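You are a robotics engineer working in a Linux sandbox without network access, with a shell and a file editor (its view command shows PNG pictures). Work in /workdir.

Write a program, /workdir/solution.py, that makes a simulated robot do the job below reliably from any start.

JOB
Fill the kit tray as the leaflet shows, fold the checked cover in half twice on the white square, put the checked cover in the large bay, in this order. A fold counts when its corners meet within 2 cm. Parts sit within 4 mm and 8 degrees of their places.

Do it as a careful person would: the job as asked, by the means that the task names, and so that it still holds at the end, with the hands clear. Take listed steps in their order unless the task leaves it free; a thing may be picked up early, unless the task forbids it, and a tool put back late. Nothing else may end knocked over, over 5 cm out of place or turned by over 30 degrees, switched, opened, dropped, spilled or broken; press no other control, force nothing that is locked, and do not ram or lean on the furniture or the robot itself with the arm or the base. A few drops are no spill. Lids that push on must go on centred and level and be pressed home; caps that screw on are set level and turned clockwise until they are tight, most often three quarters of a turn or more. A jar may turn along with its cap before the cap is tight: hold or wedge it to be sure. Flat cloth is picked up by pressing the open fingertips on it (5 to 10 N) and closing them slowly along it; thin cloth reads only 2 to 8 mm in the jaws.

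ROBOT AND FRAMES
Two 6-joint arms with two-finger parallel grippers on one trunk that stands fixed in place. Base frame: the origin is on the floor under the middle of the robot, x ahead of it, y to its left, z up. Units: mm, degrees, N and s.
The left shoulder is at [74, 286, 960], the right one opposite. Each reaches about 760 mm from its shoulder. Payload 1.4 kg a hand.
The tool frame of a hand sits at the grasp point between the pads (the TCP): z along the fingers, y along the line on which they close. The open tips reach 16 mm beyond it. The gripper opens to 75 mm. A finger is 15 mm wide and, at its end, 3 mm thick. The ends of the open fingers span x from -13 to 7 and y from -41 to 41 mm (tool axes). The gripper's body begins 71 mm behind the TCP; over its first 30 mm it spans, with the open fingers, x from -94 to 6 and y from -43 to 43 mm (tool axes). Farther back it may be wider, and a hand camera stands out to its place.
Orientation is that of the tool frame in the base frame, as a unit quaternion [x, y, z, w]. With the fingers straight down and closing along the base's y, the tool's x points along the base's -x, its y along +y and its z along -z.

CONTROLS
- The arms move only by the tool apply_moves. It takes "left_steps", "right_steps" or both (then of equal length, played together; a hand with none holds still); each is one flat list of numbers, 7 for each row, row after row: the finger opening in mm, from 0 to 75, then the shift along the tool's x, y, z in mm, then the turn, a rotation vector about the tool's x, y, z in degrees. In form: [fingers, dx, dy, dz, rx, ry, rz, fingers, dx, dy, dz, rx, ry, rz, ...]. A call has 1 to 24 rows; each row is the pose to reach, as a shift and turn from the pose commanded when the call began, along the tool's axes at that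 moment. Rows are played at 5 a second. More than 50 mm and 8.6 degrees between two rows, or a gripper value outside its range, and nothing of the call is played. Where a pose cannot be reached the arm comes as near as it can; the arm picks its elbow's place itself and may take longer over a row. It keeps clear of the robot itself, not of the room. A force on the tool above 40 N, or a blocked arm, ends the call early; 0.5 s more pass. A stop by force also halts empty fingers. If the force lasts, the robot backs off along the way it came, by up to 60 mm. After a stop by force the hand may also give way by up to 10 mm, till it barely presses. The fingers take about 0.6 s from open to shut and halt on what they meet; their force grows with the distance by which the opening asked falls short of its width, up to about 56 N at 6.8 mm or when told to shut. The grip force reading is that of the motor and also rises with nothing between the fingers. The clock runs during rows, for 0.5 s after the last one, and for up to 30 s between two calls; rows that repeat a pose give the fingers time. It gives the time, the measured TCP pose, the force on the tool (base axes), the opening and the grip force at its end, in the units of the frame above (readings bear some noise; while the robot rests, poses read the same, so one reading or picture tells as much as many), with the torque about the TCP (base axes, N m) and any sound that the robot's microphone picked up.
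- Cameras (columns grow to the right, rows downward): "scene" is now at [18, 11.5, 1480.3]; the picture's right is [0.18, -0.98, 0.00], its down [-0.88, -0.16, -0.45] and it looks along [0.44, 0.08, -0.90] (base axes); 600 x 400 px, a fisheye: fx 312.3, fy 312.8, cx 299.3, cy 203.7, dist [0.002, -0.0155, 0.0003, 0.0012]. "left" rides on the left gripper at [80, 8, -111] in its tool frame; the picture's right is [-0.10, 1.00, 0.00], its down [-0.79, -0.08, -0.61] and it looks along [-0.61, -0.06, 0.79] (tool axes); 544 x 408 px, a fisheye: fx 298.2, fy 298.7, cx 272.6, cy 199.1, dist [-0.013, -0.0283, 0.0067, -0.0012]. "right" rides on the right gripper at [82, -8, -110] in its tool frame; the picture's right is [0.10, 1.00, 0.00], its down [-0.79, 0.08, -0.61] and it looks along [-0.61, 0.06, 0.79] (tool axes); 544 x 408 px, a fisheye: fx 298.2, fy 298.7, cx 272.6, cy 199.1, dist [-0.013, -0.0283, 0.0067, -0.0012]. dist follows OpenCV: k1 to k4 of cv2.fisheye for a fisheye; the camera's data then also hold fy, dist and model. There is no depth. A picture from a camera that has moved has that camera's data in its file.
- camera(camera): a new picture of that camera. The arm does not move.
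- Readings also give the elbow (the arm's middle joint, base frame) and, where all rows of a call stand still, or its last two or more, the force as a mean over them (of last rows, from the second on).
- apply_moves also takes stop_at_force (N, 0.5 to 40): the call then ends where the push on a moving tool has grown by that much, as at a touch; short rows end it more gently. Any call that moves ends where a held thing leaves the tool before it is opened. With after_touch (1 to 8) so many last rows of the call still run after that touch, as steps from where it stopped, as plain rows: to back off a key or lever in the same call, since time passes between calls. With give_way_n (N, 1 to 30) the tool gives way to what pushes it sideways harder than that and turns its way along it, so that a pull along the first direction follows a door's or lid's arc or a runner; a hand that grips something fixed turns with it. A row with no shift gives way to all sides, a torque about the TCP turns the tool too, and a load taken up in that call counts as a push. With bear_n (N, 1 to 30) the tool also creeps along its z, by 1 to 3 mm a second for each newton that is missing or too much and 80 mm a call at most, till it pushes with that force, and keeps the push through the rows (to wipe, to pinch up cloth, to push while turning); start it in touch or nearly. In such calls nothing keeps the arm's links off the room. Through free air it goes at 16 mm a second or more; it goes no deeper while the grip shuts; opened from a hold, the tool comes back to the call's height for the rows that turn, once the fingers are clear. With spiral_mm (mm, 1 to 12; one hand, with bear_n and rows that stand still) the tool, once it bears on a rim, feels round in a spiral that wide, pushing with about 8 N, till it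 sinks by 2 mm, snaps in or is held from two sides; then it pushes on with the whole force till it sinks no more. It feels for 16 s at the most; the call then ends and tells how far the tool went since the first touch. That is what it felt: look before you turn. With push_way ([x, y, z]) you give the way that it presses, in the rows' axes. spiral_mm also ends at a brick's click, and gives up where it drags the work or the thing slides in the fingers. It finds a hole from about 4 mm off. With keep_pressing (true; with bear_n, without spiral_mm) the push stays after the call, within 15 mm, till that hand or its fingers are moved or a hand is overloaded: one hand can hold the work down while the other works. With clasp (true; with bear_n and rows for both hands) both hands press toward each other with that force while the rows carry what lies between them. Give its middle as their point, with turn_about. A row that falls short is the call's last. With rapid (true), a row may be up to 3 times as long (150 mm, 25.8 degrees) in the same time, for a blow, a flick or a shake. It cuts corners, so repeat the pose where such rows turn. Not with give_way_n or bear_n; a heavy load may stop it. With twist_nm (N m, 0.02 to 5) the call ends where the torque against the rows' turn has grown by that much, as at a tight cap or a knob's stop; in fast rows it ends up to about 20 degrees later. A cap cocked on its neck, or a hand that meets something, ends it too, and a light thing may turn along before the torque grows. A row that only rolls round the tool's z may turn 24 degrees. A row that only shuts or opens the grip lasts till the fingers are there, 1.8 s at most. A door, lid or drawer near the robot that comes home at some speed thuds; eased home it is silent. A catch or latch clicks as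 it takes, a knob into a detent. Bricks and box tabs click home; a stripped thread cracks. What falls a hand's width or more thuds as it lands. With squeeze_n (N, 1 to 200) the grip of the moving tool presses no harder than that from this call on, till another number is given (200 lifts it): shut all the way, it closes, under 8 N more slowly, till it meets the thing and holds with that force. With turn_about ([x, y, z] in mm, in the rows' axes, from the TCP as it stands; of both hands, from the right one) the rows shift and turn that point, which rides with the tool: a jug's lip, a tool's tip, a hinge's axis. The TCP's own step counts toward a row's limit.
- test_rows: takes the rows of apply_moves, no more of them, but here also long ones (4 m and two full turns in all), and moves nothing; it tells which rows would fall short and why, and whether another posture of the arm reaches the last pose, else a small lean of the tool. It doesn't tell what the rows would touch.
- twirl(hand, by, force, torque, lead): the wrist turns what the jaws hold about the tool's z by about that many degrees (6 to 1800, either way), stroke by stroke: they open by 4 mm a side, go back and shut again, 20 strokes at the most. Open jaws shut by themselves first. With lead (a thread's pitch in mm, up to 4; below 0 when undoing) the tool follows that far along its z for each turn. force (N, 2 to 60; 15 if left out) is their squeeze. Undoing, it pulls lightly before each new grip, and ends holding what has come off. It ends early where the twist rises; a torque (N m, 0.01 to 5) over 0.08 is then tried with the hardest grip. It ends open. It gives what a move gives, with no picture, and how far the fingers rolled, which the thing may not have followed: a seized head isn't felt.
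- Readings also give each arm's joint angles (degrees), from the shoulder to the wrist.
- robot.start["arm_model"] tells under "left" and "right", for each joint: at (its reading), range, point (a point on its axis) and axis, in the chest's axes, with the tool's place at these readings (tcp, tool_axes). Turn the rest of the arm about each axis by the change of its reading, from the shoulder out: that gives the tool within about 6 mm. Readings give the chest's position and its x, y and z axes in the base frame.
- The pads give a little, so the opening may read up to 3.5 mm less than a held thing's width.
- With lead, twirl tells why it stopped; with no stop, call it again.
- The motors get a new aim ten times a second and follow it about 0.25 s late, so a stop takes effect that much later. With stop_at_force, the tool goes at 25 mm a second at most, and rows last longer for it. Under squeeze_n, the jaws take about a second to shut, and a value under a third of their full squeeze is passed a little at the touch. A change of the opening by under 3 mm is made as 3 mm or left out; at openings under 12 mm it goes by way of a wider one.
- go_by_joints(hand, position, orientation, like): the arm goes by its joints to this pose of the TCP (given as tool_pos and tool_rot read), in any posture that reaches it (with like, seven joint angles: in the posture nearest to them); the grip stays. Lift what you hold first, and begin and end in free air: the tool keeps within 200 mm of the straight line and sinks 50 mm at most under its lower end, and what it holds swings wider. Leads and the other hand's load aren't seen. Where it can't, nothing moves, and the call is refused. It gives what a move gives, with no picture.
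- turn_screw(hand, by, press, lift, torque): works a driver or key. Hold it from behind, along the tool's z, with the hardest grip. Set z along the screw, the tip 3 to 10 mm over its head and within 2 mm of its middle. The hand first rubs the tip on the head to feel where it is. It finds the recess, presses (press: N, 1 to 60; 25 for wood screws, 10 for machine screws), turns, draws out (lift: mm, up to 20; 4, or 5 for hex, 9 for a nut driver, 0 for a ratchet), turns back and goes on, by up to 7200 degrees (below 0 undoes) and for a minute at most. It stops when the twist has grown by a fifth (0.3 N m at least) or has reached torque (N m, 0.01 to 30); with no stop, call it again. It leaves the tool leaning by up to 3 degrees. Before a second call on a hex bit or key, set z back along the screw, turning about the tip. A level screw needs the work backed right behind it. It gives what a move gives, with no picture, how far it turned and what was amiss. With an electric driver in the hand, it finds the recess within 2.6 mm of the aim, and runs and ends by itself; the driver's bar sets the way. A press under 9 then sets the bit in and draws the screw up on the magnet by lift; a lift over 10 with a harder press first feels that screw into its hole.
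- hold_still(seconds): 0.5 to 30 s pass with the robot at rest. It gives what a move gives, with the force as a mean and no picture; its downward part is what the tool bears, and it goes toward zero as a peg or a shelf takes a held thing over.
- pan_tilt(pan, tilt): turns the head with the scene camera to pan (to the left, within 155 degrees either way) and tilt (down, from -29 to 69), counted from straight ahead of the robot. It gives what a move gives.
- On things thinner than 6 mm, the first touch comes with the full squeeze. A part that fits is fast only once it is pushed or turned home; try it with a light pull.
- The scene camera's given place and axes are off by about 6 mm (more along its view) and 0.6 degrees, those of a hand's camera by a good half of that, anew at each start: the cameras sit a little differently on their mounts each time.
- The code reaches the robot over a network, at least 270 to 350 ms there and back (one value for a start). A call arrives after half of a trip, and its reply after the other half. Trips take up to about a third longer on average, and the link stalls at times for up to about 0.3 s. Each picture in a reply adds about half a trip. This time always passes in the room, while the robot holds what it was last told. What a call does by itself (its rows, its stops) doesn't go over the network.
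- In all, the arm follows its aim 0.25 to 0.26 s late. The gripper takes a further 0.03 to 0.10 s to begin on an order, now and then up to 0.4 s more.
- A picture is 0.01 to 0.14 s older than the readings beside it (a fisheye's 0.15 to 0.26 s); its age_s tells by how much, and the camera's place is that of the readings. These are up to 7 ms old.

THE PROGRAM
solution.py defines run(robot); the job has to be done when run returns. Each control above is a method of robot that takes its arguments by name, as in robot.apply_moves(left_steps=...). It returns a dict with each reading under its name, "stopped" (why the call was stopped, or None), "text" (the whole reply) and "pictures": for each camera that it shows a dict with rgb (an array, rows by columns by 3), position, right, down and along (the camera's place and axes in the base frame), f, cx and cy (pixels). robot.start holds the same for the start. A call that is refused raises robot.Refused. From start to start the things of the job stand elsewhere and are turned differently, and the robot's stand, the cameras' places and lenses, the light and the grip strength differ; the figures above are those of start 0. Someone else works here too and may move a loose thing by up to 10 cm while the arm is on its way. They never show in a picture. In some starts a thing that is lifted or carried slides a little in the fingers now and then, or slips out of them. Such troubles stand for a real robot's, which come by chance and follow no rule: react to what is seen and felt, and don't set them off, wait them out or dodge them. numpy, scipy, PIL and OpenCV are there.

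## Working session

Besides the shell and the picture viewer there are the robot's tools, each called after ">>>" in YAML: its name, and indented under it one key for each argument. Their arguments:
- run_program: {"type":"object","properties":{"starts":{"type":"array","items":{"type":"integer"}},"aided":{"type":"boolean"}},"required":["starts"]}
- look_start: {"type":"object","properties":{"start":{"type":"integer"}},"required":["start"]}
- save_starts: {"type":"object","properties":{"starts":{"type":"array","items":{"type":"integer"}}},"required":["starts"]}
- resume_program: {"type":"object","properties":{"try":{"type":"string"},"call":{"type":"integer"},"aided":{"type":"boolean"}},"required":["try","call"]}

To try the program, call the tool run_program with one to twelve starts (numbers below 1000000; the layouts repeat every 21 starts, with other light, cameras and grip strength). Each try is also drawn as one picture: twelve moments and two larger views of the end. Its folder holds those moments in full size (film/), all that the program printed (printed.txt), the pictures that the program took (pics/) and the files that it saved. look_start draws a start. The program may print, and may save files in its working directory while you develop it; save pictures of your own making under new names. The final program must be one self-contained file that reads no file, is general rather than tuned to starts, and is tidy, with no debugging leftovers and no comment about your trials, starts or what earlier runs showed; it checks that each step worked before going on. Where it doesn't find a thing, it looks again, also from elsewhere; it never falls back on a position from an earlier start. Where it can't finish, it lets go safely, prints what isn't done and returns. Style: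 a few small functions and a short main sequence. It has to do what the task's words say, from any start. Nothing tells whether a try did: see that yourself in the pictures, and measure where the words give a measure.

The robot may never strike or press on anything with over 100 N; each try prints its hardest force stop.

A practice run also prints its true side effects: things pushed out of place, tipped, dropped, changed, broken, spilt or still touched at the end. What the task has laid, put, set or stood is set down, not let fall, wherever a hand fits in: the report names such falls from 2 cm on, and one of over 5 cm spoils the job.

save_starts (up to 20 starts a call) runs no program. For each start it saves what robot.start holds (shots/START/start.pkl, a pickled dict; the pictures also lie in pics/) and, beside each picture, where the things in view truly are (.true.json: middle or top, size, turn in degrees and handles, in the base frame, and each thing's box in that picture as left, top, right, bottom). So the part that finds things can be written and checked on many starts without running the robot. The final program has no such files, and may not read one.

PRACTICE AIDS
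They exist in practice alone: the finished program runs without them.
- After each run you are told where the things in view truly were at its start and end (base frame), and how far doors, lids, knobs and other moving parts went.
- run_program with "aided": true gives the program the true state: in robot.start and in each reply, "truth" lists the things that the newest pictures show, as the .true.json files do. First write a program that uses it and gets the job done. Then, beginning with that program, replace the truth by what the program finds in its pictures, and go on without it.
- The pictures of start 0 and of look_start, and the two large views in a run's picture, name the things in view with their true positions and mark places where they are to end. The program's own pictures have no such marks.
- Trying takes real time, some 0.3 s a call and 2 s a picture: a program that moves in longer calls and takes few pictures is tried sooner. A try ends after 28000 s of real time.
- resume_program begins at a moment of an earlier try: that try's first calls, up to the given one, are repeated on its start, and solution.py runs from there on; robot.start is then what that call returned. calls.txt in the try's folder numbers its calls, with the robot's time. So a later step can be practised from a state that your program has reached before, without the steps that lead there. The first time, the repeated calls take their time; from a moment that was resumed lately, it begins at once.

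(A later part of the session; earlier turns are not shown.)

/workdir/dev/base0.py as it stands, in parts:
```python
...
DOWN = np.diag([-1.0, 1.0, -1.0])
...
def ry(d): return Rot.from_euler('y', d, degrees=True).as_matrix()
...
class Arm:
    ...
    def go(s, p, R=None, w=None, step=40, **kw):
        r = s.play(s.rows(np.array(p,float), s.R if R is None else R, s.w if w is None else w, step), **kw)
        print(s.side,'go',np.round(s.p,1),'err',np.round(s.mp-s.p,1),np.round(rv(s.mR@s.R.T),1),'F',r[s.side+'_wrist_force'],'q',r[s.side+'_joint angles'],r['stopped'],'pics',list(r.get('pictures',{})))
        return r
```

>>> run_program:
  starts: [2]
  aided: true

```text
start 2: the program crashed; ended at 18 s after 11 calls; force stops 0; side effects: none; picture: runs/003_start2/film.png
truly, at the start (base frame, mm): thread spool middle [500.0, -15.0, 768.0], turned 65.0 degrees; thread spool middle [560.0, -70.0, 768.0], turned -77.0 degrees; braid reel middle [584.0, 31.0, 760.0], turned 19.0 degrees; needle tube middle [577.0, 160.0, 769.0], turned 54.0 degrees; button tin middle [470.0, 76.0, 760.0], turned 22.0 degrees; pincushion middle [583.0, -137.0, 763.0], turned 15.0 degrees; checked cover middle [362.0, 318.0, 741.0], its own corners [[232.0, 498.0, 741.0], [184.0, 200.0, 742.0], [483.0, 145.0, 741.0], [531.0, 444.0, 741.0]], 100% lying open; white square top [385.0, 290.0, 740.0], turned -90.0 degrees; large bay top [325.0, -140.0, 745.0], turned -90.0 degrees; leaflet middle [738.0, 162.0, 873.0], turned -89.0 degrees; kit tray middle [325.0, -75.0, 758.0], turned -90.0 degrees
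truly, at the end (base frame, mm): thread spool middle [500.0, -15.0, 768.0], turned 65.0 degrees; thread spool middle [560.0, -70.0, 768.0], turned -77.0 degrees; braid reel middle [584.0, 31.0, 760.0], turned 19.0 degrees; needle tube middle [577.0, 160.0, 769.0], turned 54.0 degrees; button tin middle [470.0, 76.0, 760.0], turned 22.0 degrees; pincushion middle [583.0, -137.0, 763.0], turned 15.0 degrees; checked cover middle [362.0, 318.0, 741.0], its own corners [[232.0, 498.0, 741.0], [184.0, 200.0, 742.0], [483.0, 145.0, 741.0], [531.0, 444.0, 741.0]], 100% lying open; white square top [385.0, 290.0, 740.0], turned -90.0 degrees; large bay top [325.0, -140.0, 745.0], turned -90.0 degrees
e', 'right_moment', 'right_width', 'right_grip_force', 'right_joint angles', 'right_elbow', 'chest position', 'chest axes', 'head pan, tilt', 'truth', 'pictures'])
taken
dict_keys(['stopped', 'text', 'taken', 'truth', 'pictures'])
{'thread spool': {'name': 'thread spool', 'centre': [560.0, -70.0, 768.0], 'size': [34.0, 34.0, 56.0], 'yaw': -77.0, 'tilt': 0, 'foot_top_z': [740.0, 796.0]}, 'braid reel': {'name': 'braid reel', 'centre': [584.0, 31.0, 760.0], 'size': [50.0, 50.0, 40.0], 'yaw': 19.0, 'tilt': 0, 'foot_top_z': [740.0, 780.0]}, 'needle tube': {'name': 'needle tube', 'centre': [577.0, 160.0, 769.0], 'size': [23.0, 23.0, 58.0], 'yaw': 54.0, 'tilt': 0, 'foot_top_z': [740.0, 798.0]}, 'button tin': {'name': 'button tin', 'centre': [470.0, 76.0, 760.0], 'size': [44.0, 44.0, 40.0], 'yaw': 22.0, 'tilt': 0, 'foot_top_z': [740.0, 780.0]}, 'pincushion': {'name': 'pincushion', 'centre': [583.0, -137.0, 763.0], 'size': [48.0, 48.0, 45.0], 'yaw': 15.0, 'tilt': 0, 'foot_top_z': [740.0, 785.0]}, 'checked cover': {'name': 'checked cover', 'centre': [362.0, 318.0, 741.0], 'corners': [[232.0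, 498.0, 741.0], [184.0, 200.0, 742.0], [483.0, 145.0, 741.0], [531.0, 444.0, 741.0]], 'top_z': 742.0, 'own_corners': [[232.0, 498.0, 741.0], [184.0, 200.0, 742.0], [483.0, 145.0, 741.0], [531.0, 444.0, 741.0]], 'lies_open': 1.0}, 'white square': {'name': 'white square', 'top': [385.0, 290.0, 740.0], 'size': [360.0, 360.0], 'yaw': -90.0}, 'large bay': {'name': 'large bay', 'top': [325.0, -140.0, 745.0], 'size': [186.0, 190.0], 'yaw': -90.0}}
left go [540. 200. 930.] err [-10.5   1.   -1.4] [ 0.1  2.1 -1.7] F [0.1, -0.6, -0.5] q [14.0, 19.8, 0.0, 100.9, 17.1, 98.3, 8.9] None pics []
left go [540. 100. 930.] err [ 0.  -2.1  5.8] [-1.  -1.1 -1.9] F [-2.1, 1.0, -0.6] q [26.7, 27.3, 0.0, 89.8, 19.3, 106.9, 18.3] None pics []
left go [540.   0. 930.] err [-0.5 -2.5  7. ] [-1.2 -0.8 -1.5] F [-2.7, 2.5, -0.3] q [37.2, 40.6, 0.0, 67.5, 31.6, 114.0, 27.3] None pics []
left go [ 300.  520. 1000.] err [ 3.5 -2.4 -2.2] [ 0.8 -1.8  1.9] F [-1.4, -1.0, -1.6] q [-37.5, 18.3, 0.0, 78.9, 80.9, 89.5, -35.6] None pics []
Traceback (most recent call last):
  File "solution.py", line 49, in run
    c = np.array(tr['kit tray']['centre'])
                 ~~^^^^^^^^^^^^
KeyError: 'kit tray'
```

```bash
cd /workdir; ls -R runs/003_start2; cat runs/003_start2/calls.txt; head -c 5000 runs/003_start2/printed.txt | tail -c 3500; python3 -c "
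import cv2,numpy as np,glob
fs=sorted(glob.glob('runs/003_start2/pics/*left.png'))[1:]
ims=[cv2.resize(cv2.imread(f)[::-1,::-1],None,fx=1.7,fy=1.7,interpolation=cv2.INTER_CUBIC) for f in fs]
ims.append(ims[0]*0)
cv2.imwrite('m.png',np.vstack([np.hstack(ims[:2]),np.hstack(ims[2:4])]))
"
```

```text
runs/003_start2:
calls.txt
film
film.png
pics
printed.txt
solution.py

runs/003_start2/film:
00_0s.png
01_0s.png
02_5s.png
03_5s.png
04_6s.png
05_6s.png
06_11s.png
07_11s.png
08_17s.png
09_17s.png
10_18s.png
11_18s.png

runs/003_start2/pics:
000_left.json
000_left.png
000_right.json
000_right.png
000_scene.json
000_scene.png
005_scene.json
005_scene.png
007_left.json
007_left.png
010_left.json
010_left.png
012_left.json
012_left.png
1 1.9 s apply_moves
2 3.5 s apply_moves
3 5.2 s pan_tilt
4 5.6 s camera
5 8.8 s apply_moves
6 9.2 s camera
7 10.9 s apply_moves
8 11.2 s camera
9 13.0 s apply_moves
10 13.3 s camera
11 17.4 s apply_moves
tre': [325.0, -75.0, 758.0], 'size': [326.0, 200.0, 36.0], 'yaw': -90.0, 'tilt': 0, 'foot_top_z': [740.0, 776.0]}]
left go [ 300.  520. 1000.] err [0.2 0.4 0.8] [ 1.6 -0.8  1.9] F [-2.1, -0.2, -3.2] q [-37.7, 18.5, 0.0, 78.2, 81.8, 90.8, -35.7] None pics []
t: 1.9
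left_tool_pos: [300.2, 520.4, 1000.8]
left_tool_rot: [-0.017, 1.0, 0.014, 0.007]
left_wrist_force: [-2.1, -0.2, -3.2]
left_moment: [-0.01, -0.02, 0.03]
left_width: 74.9
left_grip_force: 0.1
left_joint angles: [-37.7, 18.5, 0.0, 78.2, 81.8, 90.8, -35.7]
left_elbow: [142.1, 363.0, 1209.9]
right_tool_pos: [366.1, -459.4, 952.3]
right_tool_rot: [0.007, 1.0, -0.01, 0.002]
right_wrist_force: [-0.2, 0.3, -0.1]
right_moment: [0.02, 0.01, 0.02]
right_width: 74.9
right_grip_force: 0.1
right_joint angles: [-24.2, 24.6, 0.0, 80.8, 74.0, 90.9, -23.4]
right_elbow: [178.9, -353.0, 1199.9]
left joints allow a turn about the tool's z of: [80.0, -160.0]
chest position: [0.1, 0.2, 959.9]
chest axes: [[1.0, 0.0001, 0.0], [-0.0001, 1.0, -0.0001], [0.0, 0.0001, 1.0]]
head pan, tilt: [29.9, 68.8]
dict_keys(['stopped', 'text', 't', 'left_tool_pos', 'left_tool_rot', 'left_wrist_force', 'left_moment', 'left_width', 'left_grip_force', 'left_joint angles', 'left_elbow', 'right_tool_pos', 'right_tool_rot', 'right_wrist_force', 'right_moment', 'right_width', 'right_grip_force', 'right_joint angles', 'right_elbow', "left joints allow a turn about the tool's z of", 'chest position', 'chest axes', 'head pan, tilt', 'truth', 'pictures'])
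right go [ 300. -520. 1000.] err [ -0.1  -0.5 -11. ] [-0.   1.7 -1.1] F [0.3, 0.0, -1.5] q [-37.5, 20.9, 0.0, 78.1, 82.4, 91.0, -36.4] None pics []
t: 5.2
left_tool_pos: [297.7, 519.8, 1001.8]
left_tool_rot: [-0.006, 1.0, 0.009, 0.003]
left_wrist_force: [-1.9, -1.9, -1.0]
left_moment: [0.04, -0.01, -0.01]
left_width: 74.9
left_grip_force: 0.1
left_joint angles: [-37.8, 18.5, 0.0, 77.9, 82.7, 90.6, -37.1]
left_elbow: [142.1, 364.1, 1210.0]
right_tool_pos: [299.1, -518.6, 989.5]
right_tool_rot: [0.004, 1.0, 0.006, -0.016]
right_wrist_force: [0.9, 1.0, -1.4]
right_moment: [-0.03, -0.01, -0.04]
right_width: 74.9
right_grip_force: 0.0
right_joint angles: [-37.5, 20.9, 0.0, 78.0, 83.0, 90.5, -37.1]
right_elbow: [151.1, -369.0, 1207.1]
chest position: [0.1, 0.1, 959.9]
chest axes: [[1.0, 0.0, 0.0], [0.0, 1.0, 0.0], [0.0, 0.0, 1.0]]
head pan, tilt: [0.0, 55.0]
dict_keys(['stopped', 'text', 't', 'left_tool_pos', 'left_tool_rot', 'left_wrist_force', 'left_moment', 'left_width', 'left_grip_force', 'left_joint angles', 'left_elbow', 'right_tool_pos', 'right_tool_rot', 'right_wrist_force', 'right_moment', 'right_width', 'right_grip_force', 'right_joint angles', 'right_elbow', 'chest position', 'chest axes', 'head pan, tilt', 'truth', 'pictures'])
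taken
dict_keys(['stopped', 'text', 'taken', 'truth', 'pictures'])
{'thread spool': {'name': 'thread spool', 'centre': [560.0, -70.0, 768.0], 'size': [34.0, 34.0, 56.0], 'yaw': -77.0, 'tilt': 0, 'foot_top_z': [740.0, 796.0]}, 'braid reel': {'name': 'braid reel', 'centre': [584.0, 31.0, 760.0], 'size': [50.0, 50.0, 40.0], 'yaw': 19.0, 'tilt': 0, 'foot_top_z': [740.0, 780.0]}, 'needle tube': {'name': 'needle tube', 'centre': [577.0, 160.0, 769.0], 'size': [23.0, 23.0, 58.0], 'yaw': 54.0, 'tilt': 0, 'foot_top_z': [740.0, 798.0]}, 'button tin': {'name': 'button tin', 'centre': [470.0, 76.0, 760.0], 'size': [44.0, 44.0, 40.0], 'yaw': 22.0, 'tilt': 0, 'foot_top_z': [740.0, 780.0]}, 'pincushion': {'name': 'pincushion', 'centre': [583.0, -137.0, 763.0], '
```

View /workdir/m.png

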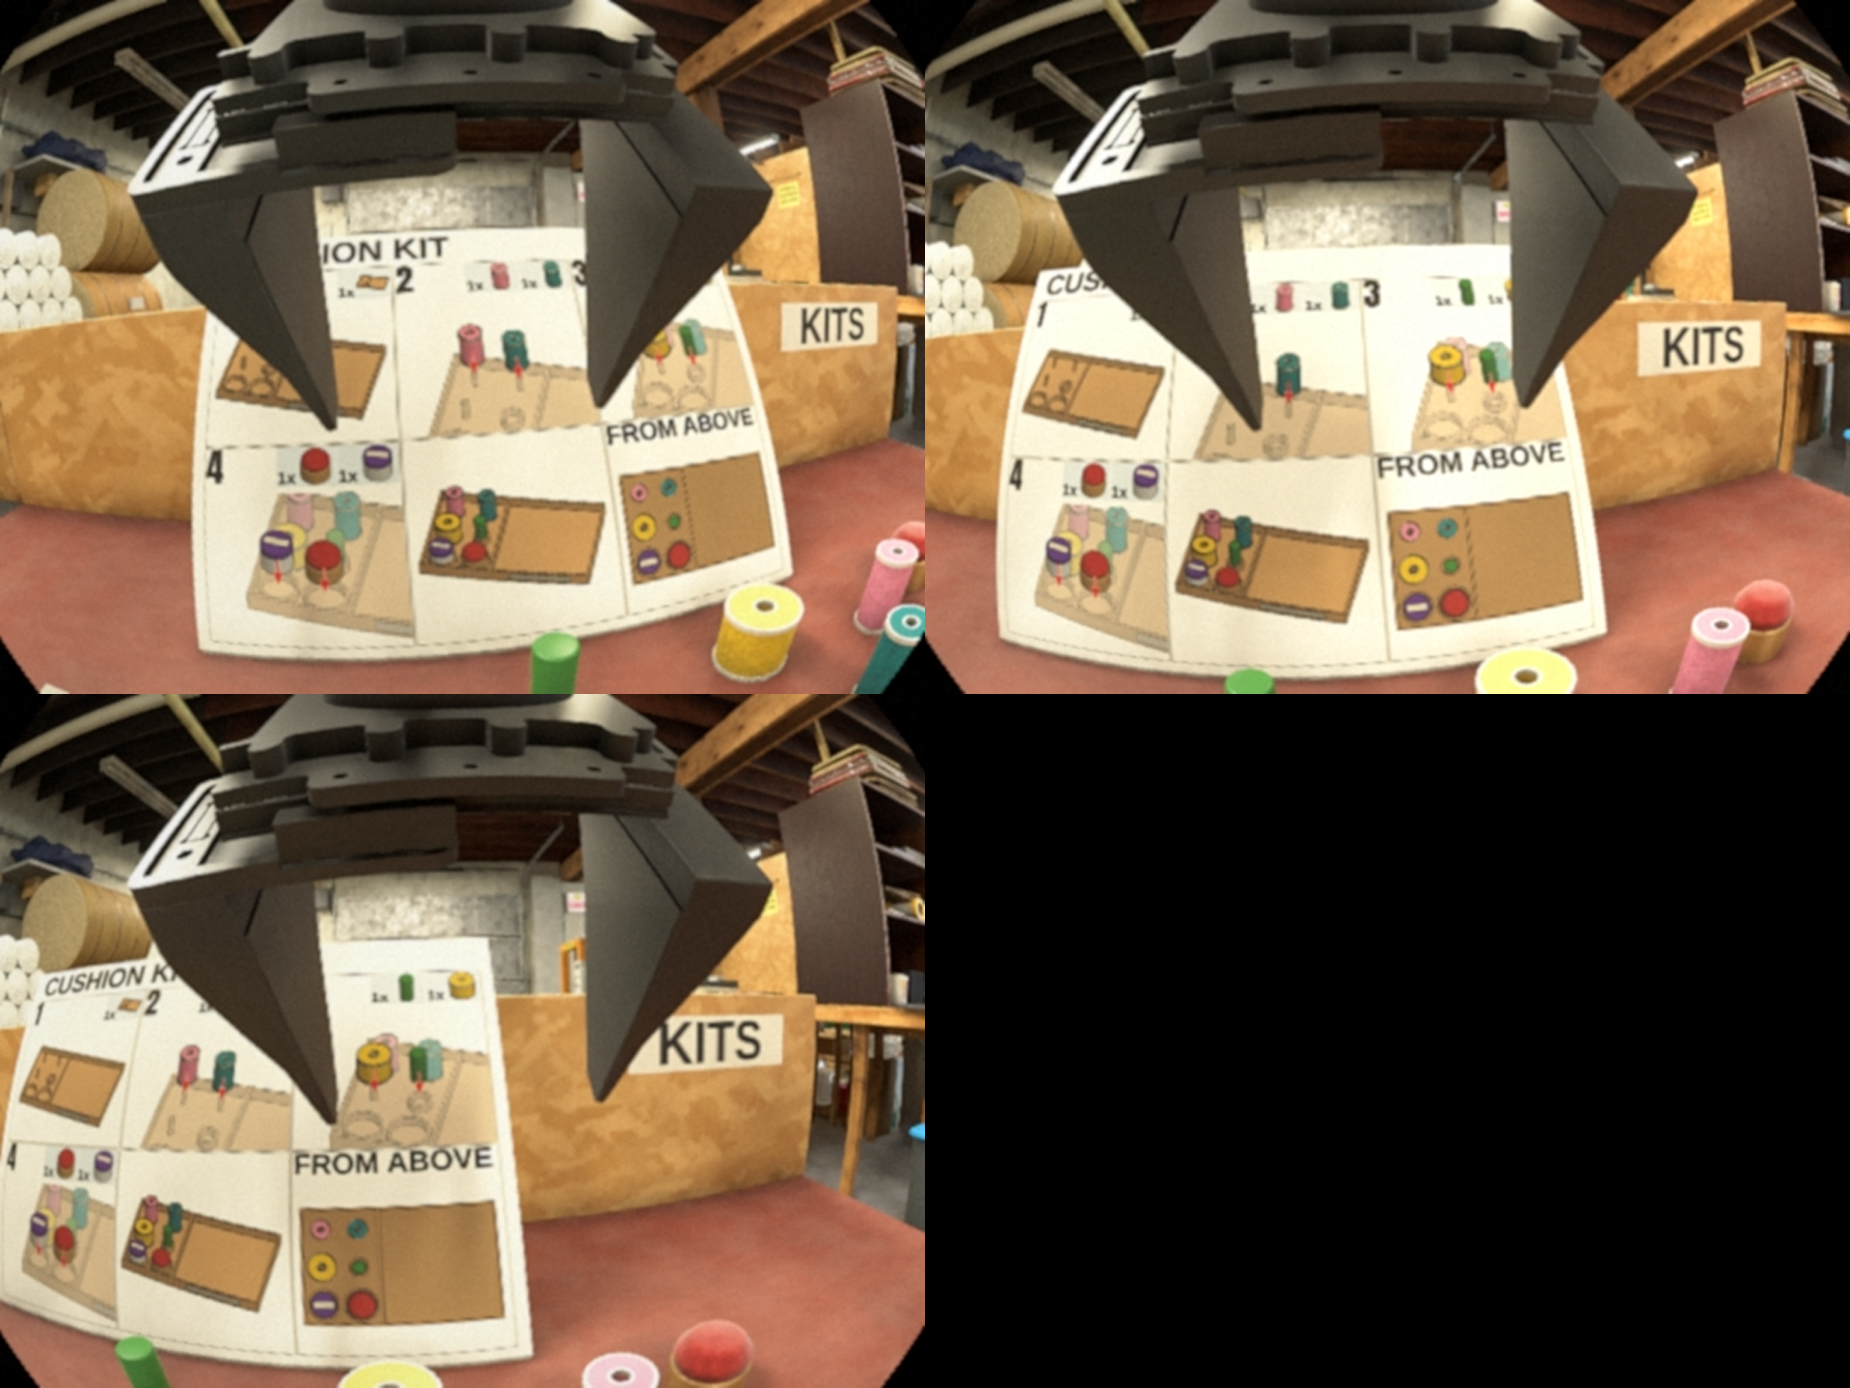

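```bash
cd /workdir; cat dev/base0.py > solution.py; cat >> solution.py <<'E'
def run(robot):
    L, R = Arm(robot,'left'), Arm(robot,'right')
    tr = {t['name']:t for t in robot.start['truth']}
    r = L.go([300,520,1000], DOWN)
    r = R.go([300,-520,1000], DOWN)
    r = robot.pan_tilt(pan=0, tilt=55)
    r = robot.camera(camera='scene')
    tr.update({t['name']:t for t in r['truth']})
    c = np.array(tr['kit tray']['centre'])
    lf = np.array(tr['leaflet']['centre']) if 'leaflet' in tr else np.array([c[0]+400,c[1]+280,873.])
    L.go([lf[0]-220,lf[1]-130,920], ry(-30)@DOWN)
    r = robot.camera(camera='left')
    L.go([300,520,1000], DOWN)
    for d in ([0,100,150],[0,100,70],[50,100,70],[0,0,150]):
        R.go(c+d, DOWN)
        r = robot.camera(camera='right')
    t = np.array(tr['button tin']['centre'])
    R.go([t[0],t[1],900], DOWN)
    R.go([t[0],t[1],835], DOWN)
    r = robot.camera(camera='right')
    R.go([t[0],t[1],900], DOWN)
    R.go([300,-520,1000], DOWN)
E
```

```text
(no output)
```

>>> run_program:
  starts: [1,3,24,47]
  aided: true

```text
start 1: the program ran to its end; ended at 34 s after 20 calls; force stops 0; side effects: none; picture: runs/004_start1/film.png
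truly, at the start (base frame, mm): thread spool middle [525.0, -154.0, 768.0], turned -146.0 degrees; thread spool middle [674.0, -300.0, 768.0], turned -95.0 degrees; braid reel middle [589.0, -328.0, 760.0], turned -99.0 degrees; needle tube middle [514.0, -433.0, 769.0], turned -73.0 degrees; button tin middle [587.0, -66.0, 760.0], turned 68.0 degrees; pincushion middle [568.0, -243.0, 763.0], turned 92.0 degrees; checked cover middle [466.0, 197.0, 741.0], its own corners [[303.0, 347.0, 741.0], [316.0, 45.0, 742.0], [620.0, 53.0, 741.0], [606.0, 355.0, 741.0]], 100% lying open; white square top [435.0, 190.0, 740.0], turned -90.0 degrees; large bay top [375.0, -240.0, 745.0], turned -90.0 degrees; kit tray middle [375.0, -175.0, 758.0], turned -90.0 degrees
truly, at the end (base frame, mm): thread spool middle [525.0, -154.0, 768.0], turned -146.0 degrees; thread spool middle [674.0, -300.0, 768.0], turned -95.0 degrees; braid reel middle [589.0, -328.0, 760.0], turned -99.0 degrees; needle tube middle [514.0, -433.0, 769.0], turned -73.0 degrees; button tin middle [587.0, -66.0, 760.0], turned 68.0 degrees; pincushion middle [568.0, -243.0, 763.0], turned 92.0 degrees; checked cover middle [466.0, 197.0, 741.0], its own corners [[303.0, 347.0, 741.0], [316.0, 45.0, 742.0], [620.0, 53.0, 741.0], [606.0, 355.0, 741.0]], 100% lying open; white square top [435.0, 190.0, 740.0], turned -90.0 degrees; large bay top [375.0, -240.0, 745.0], turned -90.0 degrees
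left go [ 300.  520. 1000.] err [-0.1 -1.6 -0.8] [ 0.6 -1.5  1.8] F [-1.8, -0.9, -1.5] q [-37.9, 18.1, 0.0, 78.9, 81.4, 89.6, -36.1] None pics []
right go [ 300. -520. 1000.] err [  2.6  -3.4 -11.4] [0.2 0.1 0.7] F [0.3, 1.5, -0.4] q [-38.0, 20.6, 0.0, 78.2, 81.4, 89.8, -38.7] None pics []
left go [555. -25. 920.] err [-16.3  27.8   5.1] [-0.7  1.3 -1.3] F [0.1, 1.5, -0.6] q [33.9, 65.4, 0.0, 17.6, 71.9, 104.4, 29.7] None pics []
left go [ 300.  520. 1000.] err [-12.7  27.1   8.7] [0.2 0.1 1.4] F [-2.1, -2.3, -1.0] q [-42.3, 22.1, 0.0, 71.6, 86.3, 90.3, -40.9] None pics []
right go [375. -75. 908.] err [0.8 1.5 1.9] [ 1.4 -0.9  1.7] F [-1.7, -0.4, -1.4] q [32.0, 34.3, 0.0, 75.7, 68.5, 89.2, 30.3] None pics []
right go [375. -75. 828.] err [-5.3  0.   8.8] [-0.1  1.5  0.8] F [-0.7, -0.1, -0.2] q [32.2, 39.6, 0.0, 84.5, 57.2, 89.3, 31.4] None pics []
right go [425. -75. 828.] err [5.2 7.9 5.2] [ 1.8 -2.1 -0.7] F [-2.0, -1.4, 0.1] q [29.0, 48.8, 0.0, 68.5, 60.1, 89.4, 29.8] None pics []
right go [ 375. -175.  908.] err [ 4.8  6.5 -3.4] [ 0.6 -0.3 -1. ] F [1.5, -0.3, 1.2] q [19.6, 26.4, 0.0, 89.0, 64.1, 89.5, 20.6] None pics []
right go [587. -66. 900.] err [-81.4 -45.4   9. ] [ 3.3 -7.3  0.5] F [-4.4, -2.2, -1.4] q [21.0, 58.2, 0.0, 33.3, 80.4, 89.5, 20.5] None pics []
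right go [587. -66. 835.] err [-120.   -60.1  -16.4] [-1.1  4.4  0.3] F [5.1, 2.2, -1.1] q [21.0, 61.4, 0.0, 49.6, 73.5, 89.5, 20.6] None pics []
right go [587. -66. 900.] err [-88.1 -47.6   3.7] [ 2.8 -5.8  0.5] F [-3.9, -1.5, -0.8] q [21.0, 57.4, 0.0, 36.1, 80.1, 89.5, 20.6] None pics []
right go [ 300. -520. 1000.] err [-1.098e+02 -5.600e+01  1.000e-01] [-1.3 -0.8 -2.2] F [-1.7, 0.2, -0.5] q [-57.9, 11.1, 0.0, 87.7, 79.8, 90.0, -55.7] None pics []

start 3: the program ran to its end; ended at 31 s after 20 calls; force stops 0; side effects: none; picture: runs/004_start3/film.png
truly, at the start (base frame, mm): thread spool middle [481.0, -314.0, 768.0], turned 117.0 degrees; thread spool middle [351.0, -341.0, 768.0], turned -93.0 degrees; braid reel middle [497.0, -222.0, 760.0], turned -147.0 degrees; needle tube middle [494.0, 17.0, 769.0], turned -82.0 degrees; button tin middle [566.0, -44.0, 760.0], turned 125.0 degrees; pincushion middle [588.0, -196.0, 763.0], turned -35.0 degrees; checked cover middle [403.0, 288.0, 741.0], its own corners [[196.0, 367.0, 741.0], [320.0, 92.0, 742.0], [599.0, 211.0, 741.0], [475.0, 487.0, 741.0]], 100% lying open; white square top [385.0, 240.0, 740.0], turned -90.0 degrees; large bay top [325.0, -190.0, 745.0], turned -90.0 degrees; kit tray middle [325.0, -125.0, 758.0], turned -90.0 degrees; leaflet middle [727.0, 176.0, 873.0], turned -88.0 degrees
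truly, at the end (base frame, mm): thread spool middle [481.0, -314.0, 768.0], turned 117.0 degrees; thread spool middle [351.0, -341.0, 768.0], turned -93.0 degrees; braid reel middle [497.0, -222.0, 760.0], turned -147.0 degrees; needle tube middle [494.0, 17.0, 769.0], turned -82.0 degrees; button tin middle [566.0, -44.0, 760.0], turned 125.0 degrees; pincushion middle [588.0, -196.0, 763.0], turned -35.0 degrees; checked cover middle [403.0, 288.0, 741.0], its own corners [[196.0, 367.0, 741.0], [320.0, 92.0, 742.0], [599.0, 211.0, 741.0], [475.0, 487.0, 741.0]], 100% lying open; white square top [385.0, 240.0, 740.0], turned -90.0 degrees; large bay top [325.0, -190.0, 745.0], turned -90.0 degrees
left go [ 300.  520. 1000.] err [-2.7 -2.8  0.6] [ 1.  -0.3  1.9] F [-1.3, 0.0, -1.0] q [-37.6, 18.1, 0.0, 78.9, 82.1, 90.6, -35.7] None pics []
right go [ 300. -520. 1000.] err [  1.9  -5.2 -11. ] [ 0.1  0.5 -0.7] F [-0.8, 0.1, -0.6] q [-38.2, 21.0, 0.0, 77.6, 81.8, 90.2, -37.5] None pics []
left go [507.  46. 920.] err [-3.7  0.2  3.9] [-0.8  0.7 -1.5] F [-2.3, 1.9, -0.2] q [32.1, 39.4, 0.0, 66.0, 48.4, 103.8, 27.5] None pics []
left go [ 300.  520. 1000.] err [4.2 0.4 2.5] [ 0.5 -1.7  1.7] F [-1.9, -1.0, -1.6] q [-37.9, 19.2, 0.0, 76.8, 82.4, 89.3, -36.2] None pics []
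right go [325. -25. 908.] err [ 3.  -1.2  1.5] [ 1.5 -0.6  1.6] F [-2.9, -1.1, -0.6] q [41.1, 32.0, 0.0, 79.3, 67.2, 89.3, 39.5] None pics []
right go [325. -25. 828.] err [-1.8 -2.8  7. ] [-0.3  1.5  0.7] F [0.2, -0.1, -0.3] q [41.3, 37.9, 0.0, 87.8, 55.7, 89.3, 40.6] None pics []
right go [375. -25. 828.] err [3.3 5.4 4.9] [ 1.8 -1.4 -0.9] F [-2.1, -1.1, -0.3] q [37.5, 45.1, 0.0, 75.3, 57.4, 89.5, 38.4] None pics []
right go [ 325. -125.  908.] err [ 3.2  8.1 -4.3] [ 0.6 -0.2 -0.7] F [1.1, -0.1, 0.5] q [30.1, 21.1, 0.0, 96.9, 61.5, 89.6, 30.9] None pics []
right go [566. -44. 900.] err [-81.8 -18.1   7.6] [ 3.9 -6.9 -0.1] F [-4.1, -2.4, -2.4] q [26.8, 58.7, 0.0, 32.8, 80.7, 89.6, 27.0] None pics []
right go [566. -44. 835.] err [-115.   -34.9  -12. ] [-1.5  3.8 -0.1] F [3.9, 2.5, 0.0] q [26.8, 62.3, 0.0, 46.7, 75.1, 89.6, 27.0] None pics []
right go [566. -44. 900.] err [-78.5 -17.3   6.7] [ 4.1 -7.5 -0.1] F [-3.2, -0.5, -1.7] q [26.7, 58.8, 0.0, 32.7, 79.9, 89.6, 26.9] None pics []
right go [ 300. -520. 1000.] err [-104.2  -36.2    2.4] [-1.1 -0.2 -2.1] F [-1.4, 1.2, -0.6] q [-54.8, 8.4, 0.0, 90.4, 80.1, 90.6, -52.6] None pics []

start 24: the program ran to its end; ended at 32 s after 20 calls; force stops 0; side effects: none; picture: runs/004_start24/film.png
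truly, at the start (base frame, mm): thread spool middle [481.0, -314.0, 768.0], turned 117.0 degrees; thread spool middle [351.0, -341.0, 768.0], turned -93.0 degrees; braid reel middle [497.0, -222.0, 760.0], turned -147.0 degrees; needle tube middle [494.0, 17.0, 769.0], turned -82.0 degrees; button tin middle [566.0, -44.0, 760.0], turned 125.0 degrees; pincushion middle [588.0, -196.0, 763.0], turned -35.0 degrees; checked cover middle [403.0, 288.0, 741.0], its own corners [[196.0, 367.0, 741.0], [320.0, 92.0, 742.0], [599.0, 211.0, 741.0], [475.0, 487.0, 741.0]], 100% lying open; white square top [385.0, 240.0, 740.0], turned -90.0 degrees; large bay top [325.0, -190.0, 745.0], turned -90.0 degrees; kit tray middle [325.0, -125.0, 758.0], turned -90.0 degrees
truly, at the end (base frame, mm): thread spool middle [481.0, -314.0, 768.0], turned 117.0 degrees; thread spool middle [351.0, -341.0, 768.0], turned -93.0 degrees; braid reel middle [497.0, -222.0, 760.0], turned -147.0 degrees; needle tube middle [494.0, 17.0, 769.0], turned -82.0 degrees; button tin middle [566.0, -44.0, 760.0], turned 125.0 degrees; pincushion middle [588.0, -196.0, 763.0], turned -35.0 degrees; checked cover middle [403.0, 288.0, 741.0], its own corners [[196.0, 367.0, 741.0], [320.0, 92.0, 742.0], [599.0, 211.0, 741.0], [475.0, 487.0, 741.0]], 100% lying open; white square top [385.0, 240.0, 740.0], turned -90.0 degrees; large bay top [325.0, -190.0, 745.0], turned -90.0 degrees
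left go [ 300.  520. 1000.] err [-1.   0.   0.8] [ 0.7 -0.2  1.6] F [-1.7, -0.4, -1.5] q [-37.8, 19.1, 0.0, 77.4, 82.9, 90.4, -36.3] None pics []
right go [ 300. -520. 1000.] err [ 4.1 -0.1 -1.9] [-0.9 -1.  -0.7] F [-0.8, 1.4, -2.0] q [-37.4, 19.2, 0.0, 77.9, 81.6, 90.1, -36.7] None pics []
left go [505.  25. 920.] err [-2.3 -2.2  6.7] [-1.6 -0.4 -1.7] F [-2.2, 1.6, -1.4] q [34.4, 41.5, 0.0, 62.2, 49.4, 104.6, 29.5] None pics []
left go [ 300.  520. 1000.] err [ 4.6 -1.6 -0.8] [ 0.6 -1.6  2.1] F [-2.1, -0.2, -0.9] q [-37.6, 19.0, 0.0, 77.7, 81.7, 89.5, -35.6] None pics []
right go [325. -25. 908.] err [0.1 1.7 2.6] [ 1.7 -0.7  1.7] F [-1.6, -1.1, 0.3] q [41.6, 31.8, 0.0, 79.5, 67.1, 89.2, 40.0] None pics []
right go [325. -25. 828.] err [-7.1 -2.6  7.7] [-0.3  1.5  0.7] F [0.7, 0.9, -0.2] q [41.8, 37.0, 0.0, 89.1, 55.2, 89.2, 41.0] None pics []
right go [375. -25. 828.] err [0.9 3.9 4.2] [ 1.6 -1.  -0.7] F [-3.1, -1.7, -0.1] q [37.5, 44.9, 0.0, 75.9, 57.5, 89.4, 38.2] None pics []
right go [ 325. -125.  908.] err [ 5.8  9.1 -4.7] [ 0.7 -0.2 -0.8] F [1.5, 0.5, 0.3] q [30.0, 21.7, 0.0, 96.2, 61.6, 89.5, 30.8] None pics []
right go [566. -44. 900.] err [-90.2 -19.5   7. ] [ 3.2 -5.2 -0.2] F [-3.7, -1.3, -2.1] q [27.0, 58.2, 0.0, 33.9, 81.8, 89.5, 27.4] None pics []
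right go [566. -44. 835.] err [-119.6  -34.3  -12.5] [-1.5  3.9 -0.2] F [4.8, 2.6, -1.1] q [27.1, 61.0, 0.0, 49.4, 73.8, 89.5, 27.3] None pics []
right go [566. -44. 900.] err [-93.2 -21.6  -0.2] [ 2.6 -4.4 -0.2] F [-2.6, -1.2, -0.7] q [27.0, 57.7, 0.0, 36.6, 80.7, 89.5, 27.2] None pics []
right go [ 300. -520. 1000.] err [-106.1  -35.     0.2] [-1.3 -0.2 -1.9] F [-1.5, 0.8, -1.2] q [-55.0, 7.8, 0.0, 91.6, 79.4, 90.6, -53.0] None pics []

start 47: the program ran to its end; ended at 33 s after 20 calls; force stops 0; side effects: none; picture: runs/004_start47/film.png
truly, at the start (base frame, mm): thread spool middle [564.0, -360.0, 768.0], turned 134.0 degrees; thread spool middle [559.0, -236.0, 768.0], turned -39.0 degrees; braid reel middle [644.0, -432.0, 760.0], turned 81.0 degrees; needle tube middle [513.0, -106.0, 769.0], turned -49.0 degrees; button tin middle [588.0, -77.0, 760.0], turned 104.0 degrees; pincushion middle [765.0, -247.0, 763.0], turned 34.0 degrees; checked cover middle [454.0, 188.0, 741.0], its own corners [[263.0, 300.0, 741.0], [340.0, 8.0, 742.0], [635.0, 80.0, 741.0], [557.0, 372.0, 741.0]], 100% lying open; white square top [435.0, 140.0, 740.0], turned -90.0 degrees; large bay top [375.0, -290.0, 745.0], turned -90.0 degrees; kit tray middle [375.0, -225.0, 758.0], turned -90.0 degrees
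truly, at the end (base frame, mm): thread spool middle [564.0, -360.0, 768.0], turned 134.0 degrees; thread spool middle [559.0, -236.0, 768.0], turned -39.0 degrees; braid reel middle [644.0, -432.0, 760.0], turned 81.0 degrees; needle tube middle [513.0, -106.0, 769.0], turned -49.0 degrees; button tin middle [588.0, -77.0, 760.0], turned 104.0 degrees; pincushion middle [765.0, -247.0, 763.0], turned 34.0 degrees; checked cover middle [454.0, 188.0, 741.0], its own corners [[263.0, 300.0, 741.0], [340.0, 8.0, 742.0], [635.0, 80.0, 741.0], [557.0, 372.0, 741.0]], 100% lying open; white square top [435.0, 140.0, 740.0], turned -90.0 degrees; large bay top [375.0, -290.0, 745.0], turned -90.0 degrees
left go [ 300.  520. 1000.] err [ 0.2  0.2 -0.5] [ 1.4 -0.8  1.5] F [-2.1, -0.9, -1.4] q [-37.6, 18.4, 0.0, 78.5, 81.5, 90.7, -36.1] None pics []
right go [ 300. -520. 1000.] err [  0.4  -3.1 -13.3] [0.7 0.9 1.4] F [-0.7, 0.2, -0.6] q [-38.0, 20.9, 0.0, 78.4, 81.8, 90.1, -39.3] None pics []
left go [555. -75. 920.] err [-26.4  69.2  14.3] [-2.5  2.3 -1.6] F [-1.0, 0.0, -0.2] q [34.6, 64.5, 0.0, 17.1, 73.4, 102.8, 30.9] None pics []
left go [ 300.  520. 1000.] err [ 1.4  6.8 14. ] [ 0.2 -0.7  1. ] F [-1.0, -1.7, -1.8] q [-38.7, 21.0, 0.0, 71.7, 86.7, 89.7, -37.7] None pics []
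right go [ 375. -125.  908.] err [-6.4 -2.   2.1] [0.7 0.5 1.7] F [-2.6, -0.6, -1.1] q [26.0, 28.4, 0.0, 85.0, 66.8, 89.2, 24.3] None pics []
right go [ 375. -125.  828.] err [-6.   0.   8.7] [0.1 1.4 0.7] F [0.0, 0.1, -0.3] q [26.2, 34.2, 0.0, 93.4, 53.5, 89.3, 25.5] None pics []
right go [ 425. -125.  828.] err [2.4 5.7 5.7] [ 1.5 -1.9 -0.6] F [-2.3, -1.5, 0.2] q [23.4, 42.8, 0.0, 79.0, 55.8, 89.4, 24.0] None pics []
right go [ 375. -225.  908.] err [ 7.2  5.6 -4.7] [ 0.6 -0.6 -1.1] F [0.6, 0.0, 1.1] q [12.1, 23.8, 0.0, 93.2, 62.4, 89.6, 13.2] None pics []
right go [588. -77. 900.] err [-72.1 -60.4   7.3] [ 3.  -7.6  0.9] F [-3.5, -1.8, -2.0] q [17.9, 58.5, 0.0, 33.1, 80.3, 89.5, 17.1] None pics []
right go [588. -77. 835.] err [-113.9  -73.3  -15.4] [-1.   5.2  0.7] F [4.0, 0.9, -1.0] q [18.0, 62.0, 0.0, 48.4, 74.8, 89.5, 17.4] None pics []
right go [588. -77. 900.] err [-56.9 -55.3  22.6] [  4.4 -12.3   0.7] F [-5.0, -1.4, -0.1] q [17.9, 57.3, 0.0, 31.8, 77.8, 89.5, 17.3] None pics []
right go [ 300. -520. 1000.] err [-100.8  -69.6    1.6] [-1.3 -0.2 -1.9] F [-1.2, 1.9, -2.2] q [-57.5, 14.9, 0.0, 82.7, 81.2, 90.6, -55.6] None pics []
```

```bash
cd /workdir; cat > dev/mont.py <<'E'
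import sys,cv2,numpy as np
def mont(ims,cols,out='/workdir/m.png'):
    h=max(i.shape[0] for i in ims); w=max(i.shape[1] for i in ims)
    ims=[cv2.copyMakeBorder(i,0,h-i.shape[0],0,w-i.shape[1],0) for i in ims]
    while len(ims)%cols: ims.append(ims[0]*0)
    cv2.imwrite(out,np.vstack([np.hstack(ims[i:i+cols]) for i in range(0,len(ims),cols)]))
if __name__=='__main__':
    cols,sc=int(sys.argv[1]),float(sys.argv[2]); ims=[]
    for f in sys.argv[3:]:
        i=cv2.imread(f)
        if f.endswith(('left.png','right.png')): i=i[::-1,::-1]
        i=cv2.resize(i,None,fx=sc,fy=sc,interpolation=cv2.INTER_CUBIC if sc>1 else cv2.INTER_AREA)
        cv2.putText(i,'/'.join(f.split('/')[-3::2]),(3,12),0,0.4,(0,255,255),1)
        ims.append(i)
    mont(ims,cols)
E
ls runs/004_start1/pics/*.png; python3 dev/mont.py 2 1.5 $(for s in 1 3 24 47; do ls runs/004_start$s/pics/*left.png | tail -1; done); cp m.png m2.png; python3 dev/mont.py 2 1.7 $(ls runs/004_start3/pics/*right.png | tail -5 | head -4)
```

```text
runs/004_start1/pics/000_left.png
runs/004_start1/pics/000_right.png
runs/004_start1/pics/000_scene.png
runs/004_start1/pics/005_scene.png
runs/004_start1/pics/007_left.png
runs/004_start1/pics/011_right.png
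runs/004_start1/pics/014_right.png
runs/004_start1/pics/016_right.png
runs/004_start1/pics/018_right.png
runs/004_start1/pics/022_right.png
```

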